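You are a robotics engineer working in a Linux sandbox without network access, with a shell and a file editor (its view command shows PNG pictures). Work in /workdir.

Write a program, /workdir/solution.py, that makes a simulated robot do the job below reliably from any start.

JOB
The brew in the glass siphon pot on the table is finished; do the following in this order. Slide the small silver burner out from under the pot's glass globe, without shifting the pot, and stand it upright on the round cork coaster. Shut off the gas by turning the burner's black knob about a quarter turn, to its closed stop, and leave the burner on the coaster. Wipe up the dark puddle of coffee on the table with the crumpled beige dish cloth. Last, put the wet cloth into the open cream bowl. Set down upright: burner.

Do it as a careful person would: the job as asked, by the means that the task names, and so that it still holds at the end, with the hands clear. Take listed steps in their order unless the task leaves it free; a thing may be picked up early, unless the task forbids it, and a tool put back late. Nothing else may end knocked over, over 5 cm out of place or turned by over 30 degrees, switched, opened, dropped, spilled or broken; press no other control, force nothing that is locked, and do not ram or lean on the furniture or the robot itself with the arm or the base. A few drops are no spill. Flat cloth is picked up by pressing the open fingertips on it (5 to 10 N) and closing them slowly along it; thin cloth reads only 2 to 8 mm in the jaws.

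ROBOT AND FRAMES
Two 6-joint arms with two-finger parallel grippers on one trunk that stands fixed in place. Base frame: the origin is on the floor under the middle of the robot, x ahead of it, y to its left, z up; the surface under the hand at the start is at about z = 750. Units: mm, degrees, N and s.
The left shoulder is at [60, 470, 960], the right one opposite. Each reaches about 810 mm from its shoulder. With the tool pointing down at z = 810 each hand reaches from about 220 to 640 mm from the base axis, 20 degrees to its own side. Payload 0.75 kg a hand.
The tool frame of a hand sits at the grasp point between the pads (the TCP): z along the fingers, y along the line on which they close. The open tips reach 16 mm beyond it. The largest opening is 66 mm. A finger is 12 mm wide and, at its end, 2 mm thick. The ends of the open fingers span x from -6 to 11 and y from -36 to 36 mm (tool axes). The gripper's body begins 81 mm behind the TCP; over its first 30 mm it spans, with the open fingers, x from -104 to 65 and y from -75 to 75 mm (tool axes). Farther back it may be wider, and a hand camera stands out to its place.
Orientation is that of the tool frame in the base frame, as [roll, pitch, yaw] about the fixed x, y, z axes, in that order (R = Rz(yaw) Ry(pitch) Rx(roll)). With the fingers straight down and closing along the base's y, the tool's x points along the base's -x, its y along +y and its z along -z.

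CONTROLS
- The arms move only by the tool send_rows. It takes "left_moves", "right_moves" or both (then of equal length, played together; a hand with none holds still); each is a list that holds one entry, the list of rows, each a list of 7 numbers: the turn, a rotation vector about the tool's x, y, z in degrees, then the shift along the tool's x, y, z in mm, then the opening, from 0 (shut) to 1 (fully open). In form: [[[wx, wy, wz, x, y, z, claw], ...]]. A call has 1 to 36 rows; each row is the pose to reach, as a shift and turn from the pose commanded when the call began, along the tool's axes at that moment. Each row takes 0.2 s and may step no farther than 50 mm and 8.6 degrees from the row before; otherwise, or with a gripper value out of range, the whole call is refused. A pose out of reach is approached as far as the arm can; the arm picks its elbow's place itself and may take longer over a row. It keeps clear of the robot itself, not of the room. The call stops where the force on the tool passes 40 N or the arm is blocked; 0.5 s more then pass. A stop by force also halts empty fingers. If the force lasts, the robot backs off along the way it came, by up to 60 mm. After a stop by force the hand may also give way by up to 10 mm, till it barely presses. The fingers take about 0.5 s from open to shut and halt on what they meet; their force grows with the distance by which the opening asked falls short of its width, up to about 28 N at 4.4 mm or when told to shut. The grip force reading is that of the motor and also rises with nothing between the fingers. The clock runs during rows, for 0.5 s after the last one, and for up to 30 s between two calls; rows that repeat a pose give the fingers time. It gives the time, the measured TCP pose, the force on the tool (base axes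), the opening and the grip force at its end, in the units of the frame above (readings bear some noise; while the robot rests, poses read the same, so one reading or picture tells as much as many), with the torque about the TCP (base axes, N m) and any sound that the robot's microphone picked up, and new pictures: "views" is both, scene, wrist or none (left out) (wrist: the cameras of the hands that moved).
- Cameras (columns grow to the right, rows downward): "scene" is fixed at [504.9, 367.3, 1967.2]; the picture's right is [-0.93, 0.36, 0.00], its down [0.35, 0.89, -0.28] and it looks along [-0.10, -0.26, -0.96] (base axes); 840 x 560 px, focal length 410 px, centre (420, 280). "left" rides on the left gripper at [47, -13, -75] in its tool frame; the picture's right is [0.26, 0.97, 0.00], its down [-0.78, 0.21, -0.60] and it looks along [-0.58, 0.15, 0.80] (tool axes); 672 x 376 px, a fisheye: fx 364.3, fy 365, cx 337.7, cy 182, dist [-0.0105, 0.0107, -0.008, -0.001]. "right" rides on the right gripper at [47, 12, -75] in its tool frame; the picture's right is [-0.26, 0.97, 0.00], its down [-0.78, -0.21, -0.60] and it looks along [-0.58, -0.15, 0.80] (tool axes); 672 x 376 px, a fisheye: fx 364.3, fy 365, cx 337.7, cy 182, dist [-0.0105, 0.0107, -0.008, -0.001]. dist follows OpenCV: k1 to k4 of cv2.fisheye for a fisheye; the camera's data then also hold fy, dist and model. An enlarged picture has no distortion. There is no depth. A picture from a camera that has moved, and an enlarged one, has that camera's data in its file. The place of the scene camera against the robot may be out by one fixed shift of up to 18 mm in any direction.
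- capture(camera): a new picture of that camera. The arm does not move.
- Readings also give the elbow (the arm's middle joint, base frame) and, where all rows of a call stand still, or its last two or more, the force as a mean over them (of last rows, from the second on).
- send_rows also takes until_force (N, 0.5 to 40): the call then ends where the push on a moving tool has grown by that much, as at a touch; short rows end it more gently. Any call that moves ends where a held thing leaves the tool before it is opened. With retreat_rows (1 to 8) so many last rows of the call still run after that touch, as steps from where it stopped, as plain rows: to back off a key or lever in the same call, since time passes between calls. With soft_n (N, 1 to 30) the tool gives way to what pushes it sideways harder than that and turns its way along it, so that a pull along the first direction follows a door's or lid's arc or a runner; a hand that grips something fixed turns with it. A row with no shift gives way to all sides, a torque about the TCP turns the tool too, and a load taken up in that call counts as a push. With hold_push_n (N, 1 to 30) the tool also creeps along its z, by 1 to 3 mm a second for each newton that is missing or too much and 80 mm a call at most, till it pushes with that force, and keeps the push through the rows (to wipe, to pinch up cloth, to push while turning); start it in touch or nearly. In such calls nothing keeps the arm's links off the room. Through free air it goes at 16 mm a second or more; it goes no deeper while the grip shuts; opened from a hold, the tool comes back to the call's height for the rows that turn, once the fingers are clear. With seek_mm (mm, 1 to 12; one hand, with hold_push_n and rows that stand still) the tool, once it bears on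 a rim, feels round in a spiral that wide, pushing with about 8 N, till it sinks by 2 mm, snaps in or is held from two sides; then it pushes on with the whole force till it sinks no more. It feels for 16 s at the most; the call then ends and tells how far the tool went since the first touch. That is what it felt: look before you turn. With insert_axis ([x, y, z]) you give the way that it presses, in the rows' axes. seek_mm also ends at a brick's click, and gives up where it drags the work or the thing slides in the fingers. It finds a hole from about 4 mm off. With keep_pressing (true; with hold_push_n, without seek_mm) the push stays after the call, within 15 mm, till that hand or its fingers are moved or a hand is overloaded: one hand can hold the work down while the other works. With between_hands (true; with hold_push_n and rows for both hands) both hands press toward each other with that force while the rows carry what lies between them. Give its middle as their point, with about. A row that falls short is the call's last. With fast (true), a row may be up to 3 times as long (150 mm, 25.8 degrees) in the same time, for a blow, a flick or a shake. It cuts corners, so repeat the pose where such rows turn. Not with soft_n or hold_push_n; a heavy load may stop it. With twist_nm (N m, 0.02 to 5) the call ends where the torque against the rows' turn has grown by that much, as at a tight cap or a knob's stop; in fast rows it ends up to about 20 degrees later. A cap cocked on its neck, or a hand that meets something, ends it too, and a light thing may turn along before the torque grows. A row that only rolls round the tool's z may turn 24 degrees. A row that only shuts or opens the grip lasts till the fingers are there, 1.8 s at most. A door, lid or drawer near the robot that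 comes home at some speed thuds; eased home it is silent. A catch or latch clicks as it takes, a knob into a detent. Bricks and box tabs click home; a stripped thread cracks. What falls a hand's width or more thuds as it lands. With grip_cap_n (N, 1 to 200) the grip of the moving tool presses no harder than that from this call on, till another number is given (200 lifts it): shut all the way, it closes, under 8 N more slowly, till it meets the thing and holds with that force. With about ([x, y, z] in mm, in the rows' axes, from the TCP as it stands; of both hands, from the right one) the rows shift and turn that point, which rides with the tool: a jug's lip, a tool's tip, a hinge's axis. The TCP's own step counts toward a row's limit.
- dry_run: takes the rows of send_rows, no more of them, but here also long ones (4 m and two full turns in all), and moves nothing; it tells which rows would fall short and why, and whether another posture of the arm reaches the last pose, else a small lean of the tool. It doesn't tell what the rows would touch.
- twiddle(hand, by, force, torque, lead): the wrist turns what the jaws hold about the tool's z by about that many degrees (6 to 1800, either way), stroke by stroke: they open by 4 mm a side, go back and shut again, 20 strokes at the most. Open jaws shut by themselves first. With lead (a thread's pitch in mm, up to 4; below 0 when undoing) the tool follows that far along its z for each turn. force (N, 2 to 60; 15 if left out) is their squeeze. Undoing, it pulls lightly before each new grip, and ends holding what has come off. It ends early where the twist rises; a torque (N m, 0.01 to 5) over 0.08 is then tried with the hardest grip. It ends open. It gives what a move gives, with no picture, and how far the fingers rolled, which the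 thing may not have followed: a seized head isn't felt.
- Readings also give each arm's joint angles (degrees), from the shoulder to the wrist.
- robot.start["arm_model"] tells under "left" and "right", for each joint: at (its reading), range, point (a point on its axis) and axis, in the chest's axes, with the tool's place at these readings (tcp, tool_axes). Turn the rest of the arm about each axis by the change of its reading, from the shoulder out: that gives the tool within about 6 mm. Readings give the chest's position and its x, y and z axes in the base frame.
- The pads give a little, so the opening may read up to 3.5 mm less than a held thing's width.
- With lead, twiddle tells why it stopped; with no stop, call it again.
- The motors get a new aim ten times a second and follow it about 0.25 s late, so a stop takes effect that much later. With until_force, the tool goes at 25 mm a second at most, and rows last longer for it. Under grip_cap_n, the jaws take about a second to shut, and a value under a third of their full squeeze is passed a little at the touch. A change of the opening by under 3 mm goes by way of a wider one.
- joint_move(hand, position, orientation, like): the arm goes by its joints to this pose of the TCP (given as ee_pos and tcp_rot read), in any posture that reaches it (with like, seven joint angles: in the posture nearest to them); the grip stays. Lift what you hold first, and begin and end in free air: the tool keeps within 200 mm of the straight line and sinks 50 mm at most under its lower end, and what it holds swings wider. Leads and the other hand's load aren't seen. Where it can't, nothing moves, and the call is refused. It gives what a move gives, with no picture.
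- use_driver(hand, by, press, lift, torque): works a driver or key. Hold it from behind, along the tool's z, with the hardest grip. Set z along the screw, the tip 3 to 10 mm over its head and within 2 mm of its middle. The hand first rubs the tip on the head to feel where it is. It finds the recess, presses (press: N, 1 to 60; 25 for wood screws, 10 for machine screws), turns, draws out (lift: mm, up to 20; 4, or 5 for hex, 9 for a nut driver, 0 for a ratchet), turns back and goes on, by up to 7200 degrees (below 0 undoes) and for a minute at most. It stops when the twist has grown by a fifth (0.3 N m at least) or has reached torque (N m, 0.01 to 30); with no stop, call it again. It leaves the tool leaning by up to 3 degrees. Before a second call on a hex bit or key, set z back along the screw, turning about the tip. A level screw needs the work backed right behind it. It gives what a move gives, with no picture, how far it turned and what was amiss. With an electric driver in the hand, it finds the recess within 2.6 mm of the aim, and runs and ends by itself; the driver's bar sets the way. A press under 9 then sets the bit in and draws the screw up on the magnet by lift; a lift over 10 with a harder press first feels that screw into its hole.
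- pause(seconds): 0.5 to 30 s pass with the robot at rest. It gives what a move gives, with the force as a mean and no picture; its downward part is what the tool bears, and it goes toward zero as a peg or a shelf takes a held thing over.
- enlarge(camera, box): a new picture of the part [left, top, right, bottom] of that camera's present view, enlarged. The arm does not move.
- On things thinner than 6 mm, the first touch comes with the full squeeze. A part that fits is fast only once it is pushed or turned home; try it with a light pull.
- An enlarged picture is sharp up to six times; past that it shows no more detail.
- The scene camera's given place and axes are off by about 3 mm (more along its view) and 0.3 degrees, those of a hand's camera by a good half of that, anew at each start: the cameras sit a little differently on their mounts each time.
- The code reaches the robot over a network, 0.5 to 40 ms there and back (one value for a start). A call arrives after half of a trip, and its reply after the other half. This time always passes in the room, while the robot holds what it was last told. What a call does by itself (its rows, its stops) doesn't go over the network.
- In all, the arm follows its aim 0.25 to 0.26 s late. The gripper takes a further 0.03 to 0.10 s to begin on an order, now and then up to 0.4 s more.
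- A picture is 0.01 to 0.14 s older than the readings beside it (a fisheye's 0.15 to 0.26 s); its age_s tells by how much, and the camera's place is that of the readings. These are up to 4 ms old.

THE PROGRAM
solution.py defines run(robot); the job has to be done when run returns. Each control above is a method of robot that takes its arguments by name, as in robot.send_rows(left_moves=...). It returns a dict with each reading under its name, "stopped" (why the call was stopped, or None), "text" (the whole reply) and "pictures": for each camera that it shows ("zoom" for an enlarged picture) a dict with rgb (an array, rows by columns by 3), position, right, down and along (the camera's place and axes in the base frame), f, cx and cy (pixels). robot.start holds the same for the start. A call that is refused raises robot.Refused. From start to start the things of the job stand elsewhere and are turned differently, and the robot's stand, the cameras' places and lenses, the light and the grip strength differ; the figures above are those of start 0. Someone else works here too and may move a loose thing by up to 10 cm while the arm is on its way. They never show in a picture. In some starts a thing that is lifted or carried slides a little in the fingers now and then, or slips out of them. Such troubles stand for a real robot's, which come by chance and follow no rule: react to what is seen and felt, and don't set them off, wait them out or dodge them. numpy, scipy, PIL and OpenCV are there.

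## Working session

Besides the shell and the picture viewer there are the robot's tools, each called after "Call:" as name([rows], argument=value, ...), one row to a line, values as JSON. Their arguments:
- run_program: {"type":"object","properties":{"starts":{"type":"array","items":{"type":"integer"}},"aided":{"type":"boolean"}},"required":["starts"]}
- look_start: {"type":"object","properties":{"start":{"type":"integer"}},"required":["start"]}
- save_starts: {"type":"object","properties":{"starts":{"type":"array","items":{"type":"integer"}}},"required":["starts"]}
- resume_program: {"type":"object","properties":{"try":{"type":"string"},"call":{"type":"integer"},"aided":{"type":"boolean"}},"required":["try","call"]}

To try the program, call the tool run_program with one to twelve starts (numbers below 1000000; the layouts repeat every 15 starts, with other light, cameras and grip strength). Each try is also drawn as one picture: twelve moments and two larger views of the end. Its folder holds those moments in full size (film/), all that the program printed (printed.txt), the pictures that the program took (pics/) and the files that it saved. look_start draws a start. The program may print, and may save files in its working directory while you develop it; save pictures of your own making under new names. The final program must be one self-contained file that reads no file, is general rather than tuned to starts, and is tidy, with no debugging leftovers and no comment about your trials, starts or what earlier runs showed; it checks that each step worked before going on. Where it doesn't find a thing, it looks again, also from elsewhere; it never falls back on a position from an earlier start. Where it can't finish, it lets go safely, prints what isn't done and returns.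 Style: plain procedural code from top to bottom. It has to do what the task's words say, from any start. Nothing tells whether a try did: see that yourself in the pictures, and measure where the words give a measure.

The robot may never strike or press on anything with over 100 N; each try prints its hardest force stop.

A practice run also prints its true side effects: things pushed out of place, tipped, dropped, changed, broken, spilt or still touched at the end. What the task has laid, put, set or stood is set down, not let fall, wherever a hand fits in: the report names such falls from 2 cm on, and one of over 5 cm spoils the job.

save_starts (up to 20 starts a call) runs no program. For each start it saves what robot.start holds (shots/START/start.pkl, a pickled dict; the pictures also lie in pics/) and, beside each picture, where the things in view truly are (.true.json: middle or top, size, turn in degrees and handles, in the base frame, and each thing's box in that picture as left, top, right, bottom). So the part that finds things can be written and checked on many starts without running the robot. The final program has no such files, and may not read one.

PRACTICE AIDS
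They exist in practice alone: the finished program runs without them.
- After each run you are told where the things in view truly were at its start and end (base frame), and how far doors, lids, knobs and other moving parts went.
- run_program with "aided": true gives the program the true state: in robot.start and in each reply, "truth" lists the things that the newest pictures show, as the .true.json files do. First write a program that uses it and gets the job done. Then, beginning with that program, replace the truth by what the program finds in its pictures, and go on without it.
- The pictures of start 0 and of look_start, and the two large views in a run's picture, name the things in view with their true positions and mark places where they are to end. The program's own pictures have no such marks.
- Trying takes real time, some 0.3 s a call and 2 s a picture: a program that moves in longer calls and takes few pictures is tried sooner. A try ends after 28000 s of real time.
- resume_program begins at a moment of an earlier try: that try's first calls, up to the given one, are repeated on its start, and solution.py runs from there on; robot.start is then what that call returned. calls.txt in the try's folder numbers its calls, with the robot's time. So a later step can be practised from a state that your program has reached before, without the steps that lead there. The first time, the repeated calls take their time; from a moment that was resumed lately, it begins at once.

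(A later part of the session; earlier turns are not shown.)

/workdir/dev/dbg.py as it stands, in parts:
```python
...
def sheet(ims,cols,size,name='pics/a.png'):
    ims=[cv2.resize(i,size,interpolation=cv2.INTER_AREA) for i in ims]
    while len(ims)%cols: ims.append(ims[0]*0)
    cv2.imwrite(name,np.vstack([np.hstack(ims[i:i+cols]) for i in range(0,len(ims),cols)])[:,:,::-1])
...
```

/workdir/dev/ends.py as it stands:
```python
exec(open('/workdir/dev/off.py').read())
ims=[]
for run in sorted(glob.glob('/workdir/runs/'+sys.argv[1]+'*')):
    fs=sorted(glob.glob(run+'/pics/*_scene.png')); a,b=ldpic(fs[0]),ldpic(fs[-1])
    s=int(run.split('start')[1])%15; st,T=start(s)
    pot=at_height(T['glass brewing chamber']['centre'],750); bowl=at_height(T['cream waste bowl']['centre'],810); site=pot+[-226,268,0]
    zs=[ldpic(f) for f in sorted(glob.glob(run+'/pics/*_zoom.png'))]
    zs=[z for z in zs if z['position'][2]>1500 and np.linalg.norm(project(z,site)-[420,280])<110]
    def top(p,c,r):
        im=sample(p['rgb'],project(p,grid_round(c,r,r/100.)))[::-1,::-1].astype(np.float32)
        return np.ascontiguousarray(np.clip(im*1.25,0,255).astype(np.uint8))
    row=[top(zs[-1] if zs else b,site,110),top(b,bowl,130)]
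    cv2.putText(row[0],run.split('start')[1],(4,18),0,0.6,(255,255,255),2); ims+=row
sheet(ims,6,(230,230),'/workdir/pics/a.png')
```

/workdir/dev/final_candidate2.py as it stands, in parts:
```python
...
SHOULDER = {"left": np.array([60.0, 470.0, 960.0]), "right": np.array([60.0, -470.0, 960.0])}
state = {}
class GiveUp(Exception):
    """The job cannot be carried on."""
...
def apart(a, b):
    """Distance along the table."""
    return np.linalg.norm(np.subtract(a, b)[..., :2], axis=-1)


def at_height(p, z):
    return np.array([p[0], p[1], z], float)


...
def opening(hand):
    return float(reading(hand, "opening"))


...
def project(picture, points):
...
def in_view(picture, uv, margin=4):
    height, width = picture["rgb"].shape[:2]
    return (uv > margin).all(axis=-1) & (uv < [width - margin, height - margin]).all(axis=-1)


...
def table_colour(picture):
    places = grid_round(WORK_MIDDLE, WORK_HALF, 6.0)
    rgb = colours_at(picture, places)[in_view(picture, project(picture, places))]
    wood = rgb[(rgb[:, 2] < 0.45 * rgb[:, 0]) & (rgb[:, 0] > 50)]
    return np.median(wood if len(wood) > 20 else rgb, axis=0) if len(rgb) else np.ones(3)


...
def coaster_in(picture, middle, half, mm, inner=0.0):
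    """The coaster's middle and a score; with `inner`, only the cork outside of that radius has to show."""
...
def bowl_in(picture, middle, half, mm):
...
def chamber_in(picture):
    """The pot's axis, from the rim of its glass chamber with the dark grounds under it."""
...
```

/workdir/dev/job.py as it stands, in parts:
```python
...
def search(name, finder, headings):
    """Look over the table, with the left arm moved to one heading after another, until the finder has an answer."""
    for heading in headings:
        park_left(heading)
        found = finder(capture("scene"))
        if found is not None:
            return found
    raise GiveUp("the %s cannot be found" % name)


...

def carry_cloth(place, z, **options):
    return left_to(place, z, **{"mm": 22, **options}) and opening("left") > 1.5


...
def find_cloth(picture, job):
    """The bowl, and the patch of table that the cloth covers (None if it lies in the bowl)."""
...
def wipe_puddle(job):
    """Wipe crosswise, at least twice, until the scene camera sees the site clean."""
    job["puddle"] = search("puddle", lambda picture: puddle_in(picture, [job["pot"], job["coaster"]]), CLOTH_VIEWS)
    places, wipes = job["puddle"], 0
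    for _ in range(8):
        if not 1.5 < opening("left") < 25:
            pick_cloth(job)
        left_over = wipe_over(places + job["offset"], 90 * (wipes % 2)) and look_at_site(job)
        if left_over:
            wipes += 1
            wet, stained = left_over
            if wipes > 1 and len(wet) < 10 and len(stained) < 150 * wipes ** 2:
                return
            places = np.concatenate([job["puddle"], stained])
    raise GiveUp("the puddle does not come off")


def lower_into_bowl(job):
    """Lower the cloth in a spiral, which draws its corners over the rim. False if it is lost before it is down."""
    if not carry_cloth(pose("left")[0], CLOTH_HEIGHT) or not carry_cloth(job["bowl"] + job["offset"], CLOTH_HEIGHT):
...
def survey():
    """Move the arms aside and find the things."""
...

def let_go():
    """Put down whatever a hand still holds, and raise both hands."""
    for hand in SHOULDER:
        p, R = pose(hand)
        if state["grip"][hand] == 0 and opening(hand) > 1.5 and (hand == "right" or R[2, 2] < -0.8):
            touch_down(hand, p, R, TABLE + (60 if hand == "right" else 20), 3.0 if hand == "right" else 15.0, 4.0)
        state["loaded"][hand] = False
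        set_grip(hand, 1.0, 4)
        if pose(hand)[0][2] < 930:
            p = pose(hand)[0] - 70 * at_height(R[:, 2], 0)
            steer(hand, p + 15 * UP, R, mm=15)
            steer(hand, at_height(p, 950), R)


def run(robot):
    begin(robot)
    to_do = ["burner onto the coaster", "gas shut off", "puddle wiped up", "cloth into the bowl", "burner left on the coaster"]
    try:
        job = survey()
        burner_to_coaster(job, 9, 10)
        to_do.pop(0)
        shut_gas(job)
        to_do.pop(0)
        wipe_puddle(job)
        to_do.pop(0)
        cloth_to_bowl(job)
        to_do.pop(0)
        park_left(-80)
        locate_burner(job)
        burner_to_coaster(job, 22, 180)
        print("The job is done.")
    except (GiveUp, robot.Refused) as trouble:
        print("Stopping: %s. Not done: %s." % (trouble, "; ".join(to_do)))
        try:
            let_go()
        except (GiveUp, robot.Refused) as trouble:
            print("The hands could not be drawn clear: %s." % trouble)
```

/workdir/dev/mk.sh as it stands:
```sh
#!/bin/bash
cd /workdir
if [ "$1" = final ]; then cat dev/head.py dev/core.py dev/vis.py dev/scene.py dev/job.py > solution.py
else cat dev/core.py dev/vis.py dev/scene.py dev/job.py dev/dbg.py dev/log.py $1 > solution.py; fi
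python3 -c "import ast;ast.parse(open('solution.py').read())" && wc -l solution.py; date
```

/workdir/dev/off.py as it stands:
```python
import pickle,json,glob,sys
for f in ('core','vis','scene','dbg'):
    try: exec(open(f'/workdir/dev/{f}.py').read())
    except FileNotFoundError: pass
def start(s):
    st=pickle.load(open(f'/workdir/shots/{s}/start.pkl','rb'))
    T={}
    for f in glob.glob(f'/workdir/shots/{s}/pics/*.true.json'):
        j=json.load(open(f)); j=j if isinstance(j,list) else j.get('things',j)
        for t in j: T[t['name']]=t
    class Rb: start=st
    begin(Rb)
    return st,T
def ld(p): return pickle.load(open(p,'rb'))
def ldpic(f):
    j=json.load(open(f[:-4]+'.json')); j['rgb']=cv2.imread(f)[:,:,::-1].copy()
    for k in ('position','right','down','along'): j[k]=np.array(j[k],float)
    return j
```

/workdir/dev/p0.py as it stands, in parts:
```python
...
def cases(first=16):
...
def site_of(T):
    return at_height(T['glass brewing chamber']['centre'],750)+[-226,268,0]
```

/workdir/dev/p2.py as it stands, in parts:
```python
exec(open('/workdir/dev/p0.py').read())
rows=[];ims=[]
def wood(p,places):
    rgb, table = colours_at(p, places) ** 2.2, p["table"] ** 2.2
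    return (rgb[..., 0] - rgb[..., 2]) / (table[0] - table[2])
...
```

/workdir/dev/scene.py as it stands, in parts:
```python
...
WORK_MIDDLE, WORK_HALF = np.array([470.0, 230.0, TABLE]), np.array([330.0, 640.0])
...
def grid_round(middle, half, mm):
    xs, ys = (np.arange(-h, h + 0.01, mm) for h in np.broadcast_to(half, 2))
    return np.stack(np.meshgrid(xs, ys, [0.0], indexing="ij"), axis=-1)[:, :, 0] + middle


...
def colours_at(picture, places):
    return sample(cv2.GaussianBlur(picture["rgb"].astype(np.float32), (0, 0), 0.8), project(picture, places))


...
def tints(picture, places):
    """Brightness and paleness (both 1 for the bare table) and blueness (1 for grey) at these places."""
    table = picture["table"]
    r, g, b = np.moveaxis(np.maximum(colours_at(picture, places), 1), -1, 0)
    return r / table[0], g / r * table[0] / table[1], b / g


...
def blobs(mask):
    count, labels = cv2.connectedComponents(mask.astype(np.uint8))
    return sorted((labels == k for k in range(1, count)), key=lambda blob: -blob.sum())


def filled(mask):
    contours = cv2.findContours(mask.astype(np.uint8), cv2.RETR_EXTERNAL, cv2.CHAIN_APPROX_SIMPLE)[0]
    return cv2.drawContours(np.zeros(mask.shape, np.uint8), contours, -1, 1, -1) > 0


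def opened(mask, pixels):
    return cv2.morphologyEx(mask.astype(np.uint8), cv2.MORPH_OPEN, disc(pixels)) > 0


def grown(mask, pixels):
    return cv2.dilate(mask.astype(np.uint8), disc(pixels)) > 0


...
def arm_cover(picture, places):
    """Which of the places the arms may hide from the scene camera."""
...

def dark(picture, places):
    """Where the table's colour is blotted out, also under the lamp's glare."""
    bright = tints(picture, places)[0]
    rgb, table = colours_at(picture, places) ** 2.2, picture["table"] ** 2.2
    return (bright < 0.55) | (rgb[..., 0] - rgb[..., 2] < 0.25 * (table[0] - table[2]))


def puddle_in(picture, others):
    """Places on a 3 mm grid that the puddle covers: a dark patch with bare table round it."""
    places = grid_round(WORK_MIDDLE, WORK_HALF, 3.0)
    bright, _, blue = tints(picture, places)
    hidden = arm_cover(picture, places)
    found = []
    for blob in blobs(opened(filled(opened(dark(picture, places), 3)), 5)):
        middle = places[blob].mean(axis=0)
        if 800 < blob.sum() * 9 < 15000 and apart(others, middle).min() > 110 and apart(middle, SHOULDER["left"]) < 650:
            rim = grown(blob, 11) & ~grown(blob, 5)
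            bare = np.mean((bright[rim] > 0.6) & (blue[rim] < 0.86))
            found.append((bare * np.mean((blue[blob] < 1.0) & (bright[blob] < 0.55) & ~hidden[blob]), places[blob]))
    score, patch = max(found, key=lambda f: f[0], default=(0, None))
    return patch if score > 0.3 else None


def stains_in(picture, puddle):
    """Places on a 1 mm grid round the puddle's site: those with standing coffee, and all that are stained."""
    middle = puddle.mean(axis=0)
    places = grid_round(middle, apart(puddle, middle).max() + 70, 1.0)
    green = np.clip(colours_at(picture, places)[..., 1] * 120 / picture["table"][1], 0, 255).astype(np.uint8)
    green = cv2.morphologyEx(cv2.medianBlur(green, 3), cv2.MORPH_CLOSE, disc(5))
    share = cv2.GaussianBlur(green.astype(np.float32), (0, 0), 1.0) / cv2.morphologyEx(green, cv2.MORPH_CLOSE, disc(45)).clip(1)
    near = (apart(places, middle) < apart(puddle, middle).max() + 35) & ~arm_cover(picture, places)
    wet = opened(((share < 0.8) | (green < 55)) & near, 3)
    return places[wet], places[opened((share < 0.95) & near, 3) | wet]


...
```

View /workdir/pics/a.png

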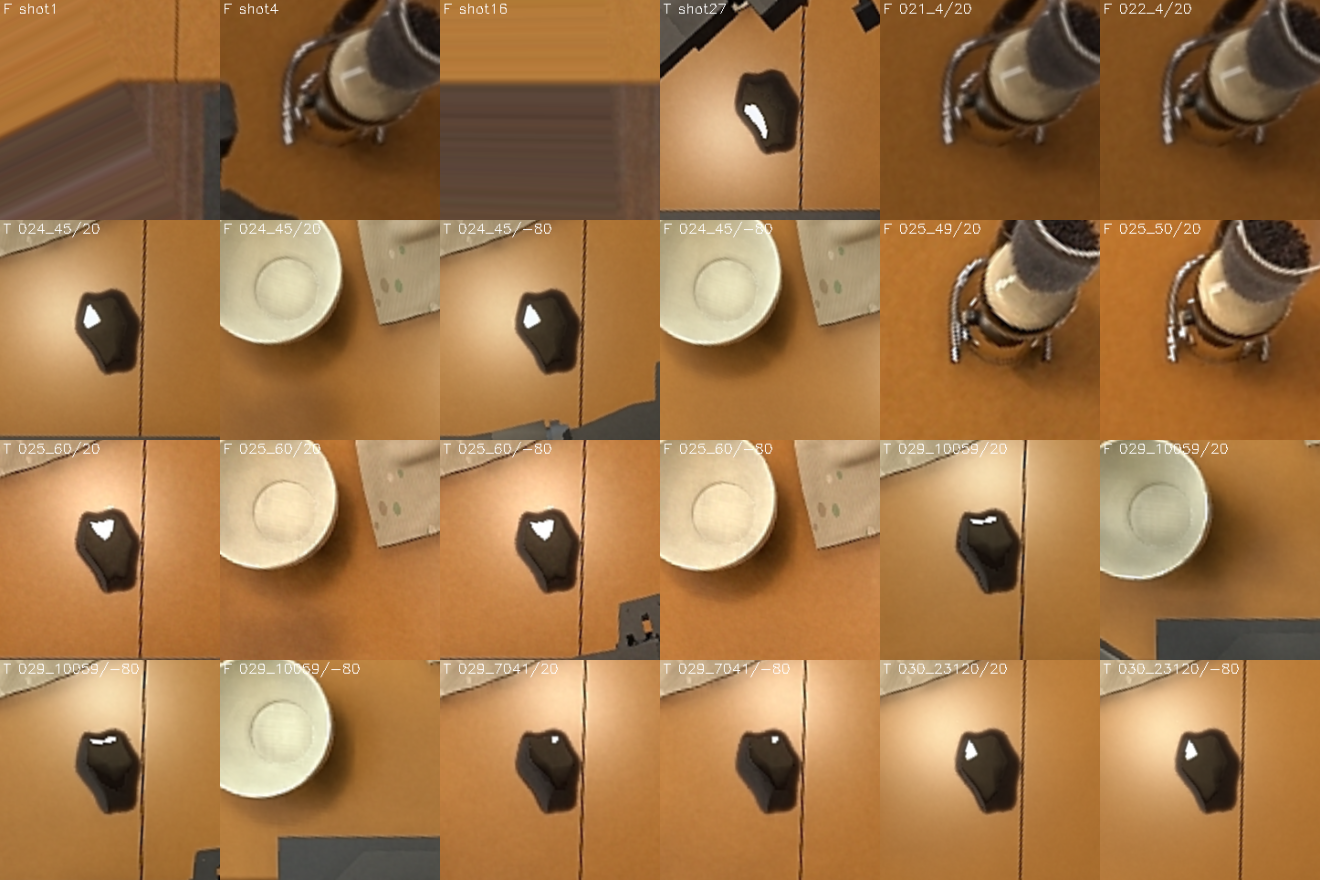

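```bash
cd /workdir; cp dev/scene.py dev/scene_c2.py; cp dev/job.py dev/job_c2.py; python3 - <<'EOF'
s=open('dev/scene.py').read()
a=s.index('def dark(picture, places):'); b=s.index('def stains_in(')
s=s[:a]+'''def wood_shown(picture, places):
    """How much of the table's own colour shows: 1 on the bare table, also under the lamp's glare."""
    rgb, table = colours_at(picture, places) ** 2.2, picture["table"] ** 2.2
    return (rgb[..., 0] - rgb[..., 2]) / (table[0] - table[2])


def dark(picture, places):
    return (tints(picture, places)[0] < 0.55) | (wood_shown(picture, places) < 0.25)


def puddle_in(picture, others):
    """Places on a 3 mm grid that the puddle covers. Unlike a shadow, it blots the wood out right up to a sharp edge."""
    places = grid_round(WORK_MIDDLE, WORK_HALF, 3.0)
    (bright, _, blue), wood = tints(picture, places), wood_shown(picture, places)
    seen = in_view(picture, project(picture, places)) & ~arm_cover(picture, places)
    coffee = seen & (wood < 0.14) & (bright < 0.62) & (blue < 0.95)
    found = []
    for blob in blobs(opened(filled(opened(dark(picture, places), 3)), 5)):
        middle = places[blob].mean(axis=0)
        if 1500 < blob.sum() * 9 < 15000 and apart(others, middle).min() > 110 and apart(middle, SHOULDER["left"]) < 650:
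            rim = grown(blob, 11) & ~grown(blob, 5)
            found.append((np.mean(wood[rim] > 0.55) * np.mean(coffee[blob]), places[blob]))
    score, patch = max(found, key=lambda f: f[0], default=(0, None))
    return patch if score > 0.4 else None


'''+s[b:]
open('dev/scene.py','w').write(s)
EOF
cat > dev/p3.py <<'EOF'
exec(open('/workdir/dev/p0.py').read())
src=open('/workdir/dev/scene.py').read(); a=src.index('def puddle_in'); b=src.index('def stains_in')
exec(src[a:b].replace("    score, patch = max(","    return found\n    score, patch = max("))
tr=[];fa=[]
for name,p,T in cases(1):
    site=site_of(T); pot=site-[-226,268,0]
    f=puddle_in(p,[pot,pot]); t=[s for s,q in f if apart(q.mean(0),site)<25]
    if t: tr.append((t[0],name))
    elif 'shot' not in name: print('none',name)
    fa+=[(round(s,2),name,q.mean(0)[:2].round().tolist(),len(q)*9) for s,q in f if apart(q.mean(0),site)>=25]
tr.sort(); print(len(tr),[(round(s,2),n) for s,n in tr[:10]])
fa.sort(reverse=True); print('burner side',[x for x in fa if x[2][1]<60][:5]); print('others',[x for x in fa if x[2][1]>=60][:8])
EOF
python3 dev/p3.py
```

```text
none 031_start31178/-80
175 [(np.float64(0.71), '012_start20/20'), (np.float64(0.72), '031_start28159/20'), (np.float64(0.74), '031_start28159/-80'), (np.float64(0.74), '025_start60/20'), (np.float64(0.76), 'shot27'), (np.float64(0.77), '025_start60/-80'), (np.float64(0.79), '031_start31178/20'), (np.float64(0.79), '024_start45/20'), (np.float64(0.8), 'shot2'), (np.float64(0.8), '024_start45/-80')]
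burner side [(np.float64(0.41), '028_start3017/-80', [373.0, 7.0], 2340), (np.float64(0.32), '025_start43/-80', [351.0, -20.0], 2970), (np.float64(0.31), '020_start5/-80', [292.0, 21.0], 3303), (np.float64(0.29), '025_start60/-80', [336.0, -3.0], 1971), (np.float64(0.28), '029_start11065/-80', [398.0, -71.0], 2610)]
others [(np.float64(0.09), 'shot12', [608.0, 790.0], 5031), (np.float64(0.09), '025_start60/-80', [599.0, 812.0], 4716), (np.float64(0.09), '021_start12/-80', [606.0, 789.0], 5238), (np.float64(0.08), '026_start71/20', [425.0, 660.0], 3231), (np.float64(0.06), 'shot24', [612.0, 778.0], 3015), (np.float64(0.06), '028_start4023/20', [554.0, 703.0], 6120), (np.float64(0.06), '026_start62/-80', [594.0, 806.0], 4671), (np.float64(0.05), '031_start31178/-80', [616.0, 762.0], 6750)]
```

```bash
cd /workdir; python3 - <<'EOF'
s=open('dev/job.py').read()
s=s.replace('''def carry_cloth(place, z, **options):
''','''def holds_cloth():
    return state["grip"]["left"] == 0 and 1.5 < opening("left") < 25


def carry_cloth(place, z, **options):
''')
assert s.count('if not 1.5 < opening("left") < 25:')==2
s=s.replace('if not 1.5 < opening("left") < 25:','if not holds_cloth():')
s=s.replace('''    places, wipes = job["puddle"], 0
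''','''    places, wipes, blocked = job["puddle"], 0, 0
''')
s=s.replace('''            places = np.concatenate([job["puddle"], stained])
''','''            places = np.concatenate([job["puddle"], stained])
        elif holds_cloth():
            blocked += 1
            if blocked > 1:
                raise GiveUp("something is in the way of the wiping")
''')
s=s.replace('''def let_go():
    """Put down whatever a hand still holds, and raise both hands."""
''','''def let_go(job):
    """Put down whatever a hand still holds, the cloth into the bowl, and raise both hands."""
    if "bowl" in job and holds_cloth():
        lower_into_bowl(job)
''')
s=s.replace('''    try:
        job = survey()
''','''    job = {}
    try:
        job = survey()
''')
s=s.replace("            let_go()\n","            let_go(job)\n")
open('dev/job.py','w').write(s)
EOF
diff dev/job_c2.py dev/job.py; dev/mk.sh final; ls dev/f*.py dev/c1*.py; head -30 dev/f1.py
```

```text
453a454,457
> def holds_cloth():
>     return state["grip"]["left"] == 0 and 1.5 < opening("left") < 25
> 
> 
574c578
<     places, wipes = job["puddle"], 0
---
>     places, wipes, blocked = job["puddle"], 0, 0
576c580
<         if not 1.5 < opening("left") < 25:
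---
>         if not holds_cloth():
584a589,592
>         elif holds_cloth():
>             blocked += 1
>             if blocked > 1:
>                 raise GiveUp("something is in the way of the wiping")
616c624
<         if not 1.5 < opening("left") < 25:
---
>         if not holds_cloth():
639,640c647,650
< def let_go():
<     """Put down whatever a hand still holds, and raise both hands."""
---
> def let_go(job):
>     """Put down whatever a hand still holds, the cloth into the bowl, and raise both hands."""
>     if "bowl" in job and holds_cloth():
>         lower_into_bowl(job)
655a666
>     job = {}
673c684
<             let_go()
---
>             let_go(job)
1567 solution.py
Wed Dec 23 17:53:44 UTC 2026
dev/c1.py
dev/c10.py
dev/c11.py
dev/c12.py
dev/c13.py
dev/c14.py
dev/c15.py
dev/f1.py
dev/f2.py
dev/final_candidate1.py
dev/final_candidate2.py
dev/fit0.py
exec(open('dev/fit0.py').read())
B=np.array([530,30,750.])
views=[pickle.load(open(f'runs/003_start0/v{i}a.pkl','rb')) for i in range(2,8)]
import json
from PIL import Image
for n in ['009','017','005','012']:
    z=json.load(open(f'runs/002_start0/pics/{n}_zoom.json')); z['rgb']=np.array(Image.open(f'runs/002_start0/pics/{n}_zoom.png').convert('RGB')); views.append(dict(z=z))
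names=['cap','body','stem','head','knob','red','socket','globe','handle']
s=dict(s0); P=shape(s); T=[];T0=[]
for v in views:
    R,c=cam_of(v['z']); U,_,Vt=np.linalg.svd(R); R=U@Vt; t=R@(B-c); T0.append((R,t)); T.append(coarse(P,v['z'],R,t,names))
keys=[k for k in s if k not in ('hx','iy','b0r')]; s['iy']=-33.3
for it,rng in enumerate([14,10,10,8,8,6,6,6,5,5,4,4,3,3]):
    P=shape(s); O=[]
    for v,(R,t) in zip(views,T):
        o=outline(P,v['z'],R,t,names,5); nn=np.vstack([k[4] for k in o]); u=pj(v['z'],R,t,pts(P,o)); q,g=search(feat(v['z'],1),u,nn,rng); O.append((o,nn,q,np.minimum(g/1.0,1)))
    def res(x):
        s1=s|{k:s[k]+x[i] for i,k in enumerate(keys)}; P=shape(s1); r=[]
        for j,(v,(R,t),(o,nn,q,w)) in enumerate(zip(views,T,O)):
            R1,t1=apply(R,t,x[len(keys)+6*j:]); r.append(((pj(v['z'],R1,t1,pts(P,o))-q)*nn).sum(1)*w)
        r.append(np.array([(s1[k]-s0[k])*(10 if it<2 else 0.7) for k in keys]))
        return np.concatenate(r)
    x=least_squares(res,np.zeros(len(keys)+6*len(views)),loss='cauchy',f_scale=rng/4,max_nfev=8).x
    s=s|{k:s[k]+x[i] for i,k in enumerate(keys)}; T=[apply(R,t,x[len(keys)+6*j:]) for j,(R,t) in enumerate(T)]
print({k:round(float(v),1) for k,v in s.items()}); pickle.dump(s,open('dev/shape.pkl','wb'))
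P=shape(s); ims=[]
for v,(R,t),(R0,t0) in zip(views,T,T0):
    dR=R.T@R0; msg=f'rot err {Rot.from_matrix(dR).as_rotvec(degrees=True)} cam err {-R.T@t+R0.T@t0}'
    if 'r' in v:
        S['r']=v['r']; p,Rt=pose('left'); tcp=R.T@(R0@(p-B)+t0-t)+B; msg+=f' tcp err {tcp-p} rot in tool {Rt.T@Rot.from_matrix(dR).as_rotvec(degrees=True)} q {v["r"]["left_joint angles"]}'
```

Call:
save_starts(starts=[500,501,502,503,504,505,506,507,508,509,510,511,512,513,514,515,516,517,518,519])

```text
shots/500: start.pkl, pics/000_scene.true.json, pics/000_right.true.json, pics/000_left.true.json
shots/501: start.pkl, pics/000_scene.true.json, pics/000_right.true.json, pics/000_left.true.json
shots/502: start.pkl, pics/000_scene.true.json, pics/000_right.true.json, pics/000_left.true.json
shots/503: start.pkl, pics/000_scene.true.json, pics/000_right.true.json, pics/000_left.true.json
shots/504: start.pkl, pics/000_scene.true.json, pics/000_right.true.json, pics/000_left.true.json
shots/505: start.pkl, pics/000_scene.true.json, pics/000_right.true.json, pics/000_left.true.json
shots/506: start.pkl, pics/000_scene.true.json, pics/000_right.true.json, pics/000_left.true.json
shots/507: start.pkl, pics/000_scene.true.json, pics/000_right.true.json, pics/000_left.true.json
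shots/508: start.pkl, pics/000_scene.true.json, pics/000_right.true.json, pics/000_left.true.json
shots/509: start.pkl, pics/000_scene.true.json, pics/000_right.true.json, pics/000_left.true.json
shots/510: start.pkl, pics/000_scene.true.json, pics/000_right.true.json, pics/000_left.true.json
shots/511: start.pkl, pics/000_scene.true.json, pics/000_right.true.json, pics/000_left.true.json
shots/512: start.pkl, pics/000_scene.true.json, pics/000_right.true.json, pics/000_left.true.json
shots/513: start.pkl, pics/000_scene.true.json, pics/000_right.true.json, pics/000_left.true.json
shots/514: start.pkl, pics/000_scene.true.json, pics/000_right.true.json, pics/000_left.true.json
shots/515: start.pkl, pics/000_scene.true.json, pics/000_right.true.json, pics/000_left.true.json
shots/516: start.pkl, pics/000_scene.true.json, pics/000_right.true.json, pics/000_left.true.json
shots/517: start.pkl, pics/000_scene.true.json, pics/000_right.true.json, pics/000_left.true.json
shots/518: start.pkl, pics/000_scene.true.json, pics/000_right.true.json, pics/000_left.true.json
shots/519: start.pkl, pics/000_scene.true.json, pics/000_right.true.json, pics/000_left.true.json
```

Call:
save_starts(starts=[520,521,522,523,524,525,526,527,528,529,530,531,532,533,534,535,536,537,538,539])

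```text
shots/520: start.pkl, pics/000_scene.true.json, pics/000_right.true.json, pics/000_left.true.json
shots/521: start.pkl, pics/000_scene.true.json, pics/000_right.true.json, pics/000_left.true.json
shots/522: start.pkl, pics/000_scene.true.json, pics/000_right.true.json, pics/000_left.true.json
shots/523: start.pkl, pics/000_scene.true.json, pics/000_right.true.json, pics/000_left.true.json
shots/524: start.pkl, pics/000_scene.true.json, pics/000_right.true.json, pics/000_left.true.json
shots/525: start.pkl, pics/000_scene.true.json, pics/000_right.true.json, pics/000_left.true.json
shots/526: start.pkl, pics/000_scene.true.json, pics/000_right.true.json, pics/000_left.true.json
shots/527: start.pkl, pics/000_scene.true.json, pics/000_right.true.json, pics/000_left.true.json
shots/528: start.pkl, pics/000_scene.true.json, pics/000_right.true.json, pics/000_left.true.json
shots/529: start.pkl, pics/000_scene.true.json, pics/000_right.true.json, pics/000_left.true.json
shots/530: start.pkl, pics/000_scene.true.json, pics/000_right.true.json, pics/000_left.true.json
shots/531: start.pkl, pics/000_scene.true.json, pics/000_right.true.json, pics/000_left.true.json
shots/532: start.pkl, pics/000_scene.true.json, pics/000_right.true.json, pics/000_left.true.json
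shots/533: start.pkl, pics/000_scene.true.json, pics/000_right.true.json, pics/000_left.true.json
shots/534: start.pkl, pics/000_scene.true.json, pics/000_right.true.json, pics/000_left.true.json
shots/535: start.pkl, pics/000_scene.true.json, pics/000_right.true.json, pics/000_left.true.json
shots/536: start.pkl, pics/000_scene.true.json, pics/000_right.true.json, pics/000_left.true.json
shots/537: start.pkl, pics/000_scene.true.json, pics/000_right.true.json, pics/000_left.true.json
shots/538: start.pkl, pics/000_scene.true.json, pics/000_right.true.json, pics/000_left.true.json
shots/539: start.pkl, pics/000_scene.true.json, pics/000_right.true.json, pics/000_left.true.json
```

Call:
save_starts(starts=[540,541,542,543,544,545,546,547,548,549,550,551,552,553,554,555,556,557,558,559])

```text
shots/540: start.pkl, pics/000_scene.true.json, pics/000_right.true.json, pics/000_left.true.json
shots/541: start.pkl, pics/000_scene.true.json, pics/000_right.true.json, pics/000_left.true.json
shots/542: start.pkl, pics/000_scene.true.json, pics/000_right.true.json, pics/000_left.true.json
shots/543: start.pkl, pics/000_scene.true.json, pics/000_right.true.json, pics/000_left.true.json
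shots/544: start.pkl, pics/000_scene.true.json, pics/000_right.true.json, pics/000_left.true.json
shots/545: start.pkl, pics/000_scene.true.json, pics/000_right.true.json, pics/000_left.true.json
shots/546: start.pkl, pics/000_scene.true.json, pics/000_right.true.json, pics/000_left.true.json
shots/547: start.pkl, pics/000_scene.true.json, pics/000_right.true.json, pics/000_left.true.json
shots/548: start.pkl, pics/000_scene.true.json, pics/000_right.true.json, pics/000_left.true.json
shots/549: start.pkl, pics/000_scene.true.json, pics/000_right.true.json, pics/000_left.true.json
shots/550: start.pkl, pics/000_scene.true.json, pics/000_right.true.json, pics/000_left.true.json
shots/551: start.pkl, pics/000_scene.true.json, pics/000_right.true.json, pics/000_left.true.json
shots/552: start.pkl, pics/000_scene.true.json, pics/000_right.true.json, pics/000_left.true.json
shots/553: start.pkl, pics/000_scene.true.json, pics/000_right.true.json, pics/000_left.true.json
shots/554: start.pkl, pics/000_scene.true.json, pics/000_right.true.json, pics/000_left.true.json
shots/555: start.pkl, pics/000_scene.true.json, pics/000_right.true.json, pics/000_left.true.json
shots/556: start.pkl, pics/000_scene.true.json, pics/000_right.true.json, pics/000_left.true.json
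shots/557: start.pkl, pics/000_scene.true.json, pics/000_right.true.json, pics/000_left.true.json
shots/558: start.pkl, pics/000_scene.true.json, pics/000_right.true.json, pics/000_left.true.json
shots/559: start.pkl, pics/000_scene.true.json, pics/000_right.true.json, pics/000_left.true.json
```

```bash
cd /workdir; python3 - <<'EOF'
exec(open('/workdir/dev/off.py').read())
st,T=start(500)
for k,v in T.items(): print(k,{a:b for a,b in v.items() if a in('centre','size','turn','top')})
EOF
```

```text
butane burner {'centre': [580.0, 80.0, 792.0], 'size': [83.0, 83.0, 83.0]}
coaster {'centre': [289.0, 31.0, 753.0], 'size': [100.0, 100.0, 6.0]}
gas knob {'centre': [580.0, 117.0, 789.0]}
beige dish cloth {'centre': [546.0, 439.0, 761.0]}
cream waste bowl {'centre': [340.0, 602.0, 784.0], 'size': [150.0, 148.0, 68.0]}
glass brewing chamber {'centre': [580.0, 80.0, 979.0], 'size': [88.0, 86.0, 253.0]}
paper towel {'centre': [471.0, -183.0, 753.0]}
black chamber stand {'centre': [488.0, -214.0, 786.0], 'size': [92.0, 91.0, 70.0]}
bamboo stirring paddle {'centre': [527.0, -196.0, 772.0], 'size': [163.0, 27.0, 5.0]}
smoked plastic grounds cup {'centre': [309.0, -271.0, 778.0], 'size': [101.0, 100.0, 56.0]}
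black coffee scoop {'centre': [420.0, -280.0, 756.0], 'size': [124.0, 47.0, 24.0]}
igniter button {'centre': [580.0, 47.0, 795.0]}
glass siphon pot {'centre': [604.0, 80.0, 850.0], 'size': [146.0, 113.0, 201.0]}
```

```bash
cd /workdir; cat > dev/p4.py <<'EOF'
exec(open('/workdir/dev/p0.py').read())
from multiprocessing import Pool
def one(s):
    st,T=start(s); p=dict(st['pictures']['scene']); p['table']=table_colour(p)
    _,T0=start(s%15); T={**start(s%15+15)[1],**T0,**T}; start(s)
    g=lambda n:np.array(T[n]['centre'],float)
    pot,co,bo,cl=g('glass brewing chamber'),g('coaster'),g('cream waste bowl'),g('beige dish cloth'); site=site_of(T)
    cov=lambda c,r:arm_cover(p,grid_round(c,r,8.0)).mean()
    out=[]
    a,sc=chamber_in(p); out.append(('pot',apart(a,pot),sc,sc>0.2,cov(at_height(pot,1105),45)))
    a,sc=coaster_in(p,WORK_MIDDLE,WORK_HALF,3.0); out.append(('coaster',apart(a,co),sc,sc>0.1,cov(co,45)))
    a,sc=bowl_in(p,WORK_MIDDLE,WORK_HALF,3.0); out.append(('bowl',apart(a,bo),sc,sc>0.25,cov(at_height(bo,818),70)))
    q=puddle_in(p,[pot,co]); out.append(('puddle',apart(q.mean(0),site) if q is not None else 999,len(q)*9 if q is not None else 0,q is not None,cov(site,55)))
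    r=find_cloth(p,{'pot':at_height(pot,750),'coaster':co}); 
    out.append(('cloth',(apart(r[1].mean(0),cl) if r[1] is not None else 888) if r else 999,len(r[1])*9 if r and r[1] is not None else 0,r is not None,max(cov(cl,130),cov(at_height(bo,818),45))))
    return s,out,p['table']
S=[int(a) for a in sys.argv[1:]]; S=range(*S)
with Pool(4) as P: R=P.map(one,S)
for k in range(5):
    print('==',R[0][1][k][0]); good=[]
    for s,o,tb in R:
        n,d,sc,acc,cv=o[k]
        if acc and d<(45 if n=='cloth' else 28): good.append((d,sc))
        elif acc: print('  FALSE',s,'d %.0f sc %.2f cover %.2f'%(d,sc,cv))
        elif cv<0.03: print('  miss',s,'d %.0f sc %.2f cover %.2f'%(d,sc,cv),tb.round())
    print('  good',len(good),np.percentile(good,[0,10,50,100],axis=0).round(2).T.tolist())
print(np.percentile([r[2] for r in R],[0,50,100],axis=0).round())
EOF
nproc; time python3 dev/p4.py 500 560
```

```text
2
== pot
  good 60 [[1.0, 4.39, 9.22, 16.03], [0.29, 0.31, 0.34, 0.43]]
== coaster
  good 60 [[2.83, 3.96, 7.94, 19.92], [0.23, 0.45, 0.68, 0.74]]
== bowl
  good 59 [[1.0, 2.71, 7.81, 21.93], [0.49, 0.63, 0.69, 0.75]]
== puddle
  miss 543 d 999 sc 0.00 cover 0.00 [174. 113.  49.]
  miss 544 d 999 sc 0.00 cover 0.02 [205. 127.  53.]
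  good 39 [[1.75, 3.79, 7.03, 13.69], [4311.0, 4437.0, 4581.0, 4770.0]]
== cloth
  good 48 [[2.31, 9.97, 16.46, 28.16], [36531.0, 36709.2, 37359.0, 41040.0]]
[[153.  98.  41.]
 [177. 113.  48.]
 [206. 133.  59.]]
real	0m21.490s
user	0m39.476s
sys	0m2.676s
```

```bash
cd /workdir; cat > dev/p5.py <<'EOF'
exec(open('/workdir/dev/p0.py').read())
ims=[]
for s in (543,544):
    st,T=start(s); p=dict(st['pictures']['scene']); p['table']=table_colour(p); site=site_of(T)
    g=grid_round(site,130,1.0); im=np.clip(colours_at(p,g),0,255).astype(np.uint8); im2=im.copy(); im2[dark(p,g)]=(0,0,255)
    ims+=[np.ascontiguousarray(im[::-1,::-1]),np.ascontiguousarray(im2[::-1,::-1])]
sheet(ims,4,(260,260),'/workdir/pics/a.png')
EOF
python3 dev/p5.py
```

```text
(no output)
```

View /workdir/pics/a.png

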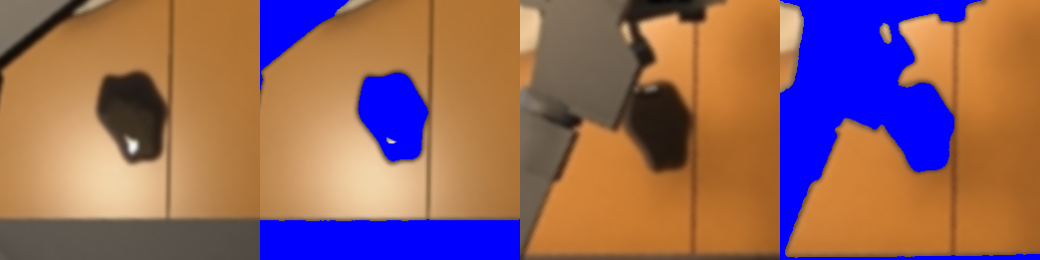

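```bash
cd /workdir; python3 - <<'EOF'
s=open('dev/scene.py').read()
old=s[s.index('    for blob in blobs(opened(filled(opened(dark(picture, places), 3)), 5)):'):s.index('    score, patch = max(found')]
new='''    for blob in blobs(opened(dark(picture, places), 3)):
        blob = opened(filled(blob), 5)
        if 1500 < blob.sum() * 9 < 15000:
            middle, rim = places[blob].mean(axis=0), grown(blob, 11) & ~grown(blob, 5)
            if apart(others, middle).min() > 110 and apart(middle, SHOULDER["left"]) < 650:
                found.append((np.mean(wood[rim] > 0.55) * np.mean(coffee[blob]), places[blob]))
'''
s=s.replace(old,new); open('dev/scene.py','w').write(s)
EOF
python3 dev/p3.py; python3 dev/p4.py 500 560 | sed -n '/puddle/,/good/p'; dev/mk.sh final
```

```text
none 031_start31178/-80
214 [(np.float64(0.58), 'shot519'), (np.float64(0.62), 'shot522'), (np.float64(0.69), 'shot504'), (np.float64(0.71), '012_start20/20'), (np.float64(0.72), '031_start28159/20'), (np.float64(0.72), 'shot503'), (np.float64(0.74), '031_start28159/-80'), (np.float64(0.74), '025_start60/20'), (np.float64(0.76), 'shot520'), (np.float64(0.76), 'shot27')]
burner side [(np.float64(0.41), '028_start3017/-80', [373.0, 7.0], 2340), (np.float64(0.32), '025_start43/-80', [351.0, -20.0], 2970), (np.float64(0.31), '020_start5/-80', [292.0, 21.0], 3303), (np.float64(0.29), '030_start23120/-80', [283.0, 11.0], 3195), (np.float64(0.29), '025_start60/-80', [336.0, -3.0], 1971)]
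others [(np.float64(0.09), 'shot503', [607.0, 746.0], 5481), (np.float64(0.09), 'shot12', [608.0, 790.0], 5031), (np.float64(0.09), '025_start60/-80', [599.0, 812.0], 4716), (np.float64(0.09), '021_start12/-80', [606.0, 789.0], 5238), (np.float64(0.07), 'shot526', [643.0, 748.0], 4833), (np.float64(0.07), 'shot521', [591.0, 795.0], 4437), (np.float64(0.07), 'shot506', [614.0, 807.0], 5661), (np.float64(0.06), 'shot24', [612.0, 778.0], 3015)]
== puddle
  miss 544 d 999 sc 0.00 cover 0.02 [205. 127.  53.]
  good 39 [[1.75, 3.79, 7.03, 15.37], [4311.0, 4437.0, 4563.0, 4770.0]]
1568 solution.py
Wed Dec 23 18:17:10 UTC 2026
```

```bash
cd /workdir; cat > dev/p5.py <<'EOF'
exec(open('/workdir/dev/p0.py').read())
ims=[]
for s in (519,522,504,503,520,543):
    st,T=start(s); p=dict(st['pictures']['scene']); p['table']=table_colour(p); site=site_of(T)
    g=grid_round(site,100,1.0); im=np.clip(colours_at(p,g),0,255).astype(np.uint8); im2=im.copy(); im2[dark(p,g)]=(0,0,255)
    (bright,_,blue),wood=tints(p,g),wood_shown(p,g); d=dark(p,g)&(apart(g,site)<60); h=arm_cover(p,g)
    im2[d&(wood>=0.14)]=(255,0,0); im2[d&(bright>=0.62)]=(255,255,255); im2[d&(blue>=0.95)]=(0,255,255); im2[h]//=2
    print(s,'wood',np.percentile(wood[d],[10,50,75,90]).round(2).tolist(),'bright',np.percentile(bright[d],[10,50,90]).round(2).tolist(),'hidden',h[d].mean().round(2))
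    ims+=[np.ascontiguousarray(im[::-1,::-1]),np.ascontiguousarray(im2[::-1,::-1])]
sheet(ims,6,(200,200),'/workdir/pics/a.png')
EOF
python3 dev/p5.py
```

```text
519 wood [0.01, 0.02, 0.05, 0.14] bright [0.16, 0.18, 0.42] hidden 0.31
522 wood [0.01, 0.02, 0.06, 0.15] bright [0.14, 0.17, 0.43] hidden 0.31
504 wood [0.01, 0.02, 0.05, 0.14] bright [0.15, 0.18, 0.41] hidden 0.2
503 wood [0.02, 0.05, 0.08, 0.13] bright [0.18, 0.3, 0.5] hidden 0.22
520 wood [0.04, 0.09, 0.12, 0.17] bright [0.26, 0.38, 0.87] hidden 0.0
543 wood [0.02, 0.06, 0.09, 0.14] bright [0.21, 0.32, 0.49] hidden 0.0
```

View /workdir/pics/a.png

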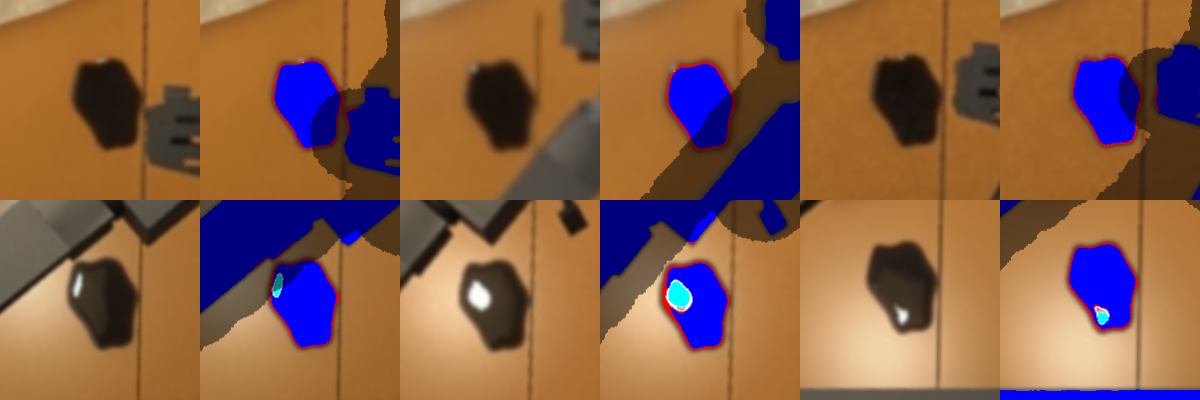

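```bash
cd /workdir; python3 - <<'EOF'
s=open('dev/scene.py').read()
s=s.replace('''    coffee = seen & (wood < 0.14) & (bright < 0.62) & (blue < 0.95)
''','''    coffee = seen & (wood < 0.18) & (bright < 0.62) & (blue > 1.1 * picture["table"][2] / picture["table"][1]) & (blue < 0.95)
''')
open('dev/scene.py','w').write(s)
EOF
python3 dev/p3.py | sed 's/np.float64//g'; dev/mk.sh final
```

```text
none 031_start31178/-80
214 [((0.52), 'shot519'), ((0.56), 'shot522'), ((0.64), 'shot504'), ((0.68), '031_start32185/-80'), ((0.68), '010_start4/20'), ((0.69), '021_start4/20'), ((0.69), '022_start4/20'), ((0.7), '030_start21116/20'), ((0.7), '031_start32185/20'), ((0.7), '022_start4/-80')]
burner side [((0.36), '028_start3017/-80', [373.0, 7.0], 2340), ((0.31), '025_start43/-80', [351.0, -20.0], 2970), ((0.3), '029_start11065/-80', [398.0, -71.0], 2610), ((0.28), '030_start23120/-80', [283.0, 11.0], 3195), ((0.27), '027_start65/-80', [300.0, 10.0], 3006)]
others [((0.12), 'shot24', [612.0, 778.0], 3015), ((0.09), 'shot503', [607.0, 746.0], 5481), ((0.09), 'shot12', [608.0, 790.0], 5031), ((0.09), '025_start60/-80', [599.0, 812.0], 4716), ((0.09), '021_start12/-80', [606.0, 789.0], 5238), ((0.07), 'shot535', [152.0, 840.0], 1647), ((0.07), 'shot526', [643.0, 748.0], 4833), ((0.07), 'shot521', [591.0, 795.0], 4437)]
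1568 solution.py
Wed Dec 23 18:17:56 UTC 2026
```

Call:
run_program(starts=[28159,31178])

```text
start 28159: the program ran to its end; ended at 341 s after 211 calls; force stops 0; side effects: none; picture: runs/035_start28159/film.png
truly, at the start (base frame, mm): butane burner middle [530.0, 80.0, 792.0], turned 180.0 degrees; coaster middle [312.0, 4.0, 753.0], turned -139.0 degrees; gas knob middle [530.0, 117.0, 789.0], turned to 90.0 degrees (shut 0.0, open 120.0); beige dish cloth middle [496.0, 438.0, 761.0], its own corners [[522.0, 416.0, 753.0], [460.0, 305.0, 754.0], [369.0, 523.0, 754.0], [605.0, 537.0, 755.0]], 68% lying open; cream waste bowl middle [358.0, 684.0, 784.0], turned 120.0 degrees; glass brewing chamber middle [530.0, 80.0, 979.0], turned 180.0 degrees; igniter button middle [530.0, 47.0, 795.0], slid to -0.0 (shut 0.0, open 4.0); glass siphon pot middle [554.0, 80.0, 850.0], turned 180.0 degrees; paper towel middle [421.0, -184.0, 753.0], its own corners [[538.0, -154.0, 752.0], [342.0, -105.0, 760.0], [311.0, -215.0, 751.0], [514.0, -265.0, 751.0]], 93% lying open; bamboo stirring paddle middle [477.0, -196.0, 772.0], turned 142.0 degrees; black chamber stand middle [438.0, -214.0, 786.0], turned 180.0 degrees; black coffee scoop middle [370.0, -280.0, 756.0], turned 142.0 degrees; smoked plastic grounds cup middle [259.0, -271.0, 778.0], turned 172.0 degrees
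truly, at the end (base frame, mm): butane burner middle [314.0, -2.0, 798.0], turned -176.0 degrees; coaster middle [312.0, -4.0, 753.0], turned -138.0 degrees; gas knob middle [311.0, 35.0, 795.0], turned to -0.0 degrees (shut 0.0, open 120.0); beige dish cloth middle [354.0, 688.0, 790.0], its own corners [[366.0, 693.0, 761.0], [346.0, 655.0, 761.0], [298.0, 687.0, 795.0], [364.0, 718.0, 764.0]], 17% lying open; cream waste bowl middle [358.0, 684.0, 784.0], turned 120.0 degrees; black coffee scoop middle [370.0, -280.0, 756.0], turned 142.0 degrees; black chamber stand middle [438.0, -214.0, 786.0], turned 180.0 degrees; bamboo stirring paddle middle [477.0, -196.0, 772.0], turned 142.0 degrees; smoked plastic grounds cup middle [259.0, -271.0, 778.0], turned 172.0 degrees; paper towel middle [421.0, -184.0, 753.0], its own corners [[538.0, -154.0, 752.0], [342.0, -105.0, 760.0], [311.0, -215.0, 751.0], [514.0, -265.0, 751.0]], 93% lying open; igniter button middle [316.0, -35.0, 801.0], slid to -0.0 (shut 0.0, open 4.0); glass brewing chamber middle [530.0, 80.0, 979.0], turned 180.0 degrees
truly, parts that move: gas knob turns from 0 (shut) to 120 (open) degrees: 90 at the start, -0 to 90 on the way, -0 at the end; igniter button slides from 0 (shut) to 4 (open) mm: -0 at the start, -0 to -0 on the way, -0 at the end
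The job is done.

start 31178: the program ran to its end; ended at 401 s after 247 calls; force stops 0; side effects: none; picture: runs/035_start31178/film.png
truly, at the start (base frame, mm): butane burner middle [530.0, -20.0, 792.0], turned -180.0 degrees; coaster middle [235.0, -126.0, 753.0], turned -138.0 degrees; gas knob middle [530.0, 17.0, 789.0], turned to 90.0 degrees (shut 0.0, open 120.0); beige dish cloth middle [496.0, 339.0, 761.0], its own corners [[521.0, 316.0, 753.0], [459.0, 205.0, 754.0], [369.0, 423.0, 754.0], [605.0, 438.0, 755.0]], 68% lying open; cream waste bowl middle [398.0, 510.0, 784.0], turned -48.0 degrees; glass brewing chamber middle [530.0, -20.0, 979.0], turned 180.0 degrees; paper towel middle [421.0, -283.0, 753.0], its own corners [[538.0, -254.0, 752.0], [342.0, -205.0, 760.0], [311.0, -315.0, 751.0], [514.0, -365.0, 751.0]], 93% lying open; bamboo stirring paddle middle [477.0, -296.0, 772.0], turned 142.0 degrees; igniter button middle [530.0, -53.0, 795.0], slid to -0.0 (shut 0.0, open 4.0); black chamber stand middle [438.0, -314.0, 786.0], turned -180.0 degrees; glass siphon pot middle [554.0, -20.0, 850.0], turned 180.0 degrees; black coffee scoop middle [370.0, -380.0, 756.0], turned 142.0 degrees; smoked plastic grounds cup middle [259.0, -371.0, 778.0], turned 172.0 degrees
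truly, at the end (base frame, mm): butane burner middle [246.0, -117.0, 798.0], turned 148.0 degrees; coaster middle [238.0, -117.0, 753.0], turned -139.0 degrees; gas knob middle [265.0, -85.0, 795.0], turned to -0.0 degrees (shut 0.0, open 120.0); beige dish cloth middle [403.0, 503.0, 791.0], its own corners [[429.0, 503.0, 761.0], [370.0, 499.0, 760.0], [343.0, 474.0, 814.0], [412.0, 529.0, 762.0]], 17% lying open; cream waste bowl middle [398.0, 510.0, 784.0], turned -48.0 degrees; black chamber stand middle [438.0, -314.0, 786.0], turned -180.0 degrees; bamboo stirring paddle middle [477.0, -296.0, 772.0], turned 142.0 degrees; black coffee scoop middle [370.0, -380.0, 756.0], turned 142.0 degrees; paper towel middle [421.0, -283.0, 753.0], its own corners [[538.0, -254.0, 752.0], [342.0, -205.0, 760.0], [311.0, -315.0, 751.0], [514.0, -365.0, 751.0]], 93% lying open; smoked plastic grounds cup middle [259.0, -371.0, 778.0], turned 172.0 degrees; glass brewing chamber middle [530.0, -20.0, 979.0], turned 180.0 degrees; igniter button middle [228.0, -145.0, 801.0], slid to -0.0 (shut 0.0, open 4.0); glass siphon pot middle [554.0, -20.0, 850.0], turned 180.0 degrees
truly, parts that move: gas knob turns from 0 (shut) to 120 (open) degrees: 90 at the start, -0 to 90 on the way, -0 at the end; igniter button slides from 0 (shut) to 4 (open) mm: -0 at the start, -0 to -0 on the way, -0 at the end
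The job is done.
```

```bash
cd /workdir; cp solution.py dev/final_candidate3.py; python3 dev/ends.py 03[015]
```

```text
(no output)
```

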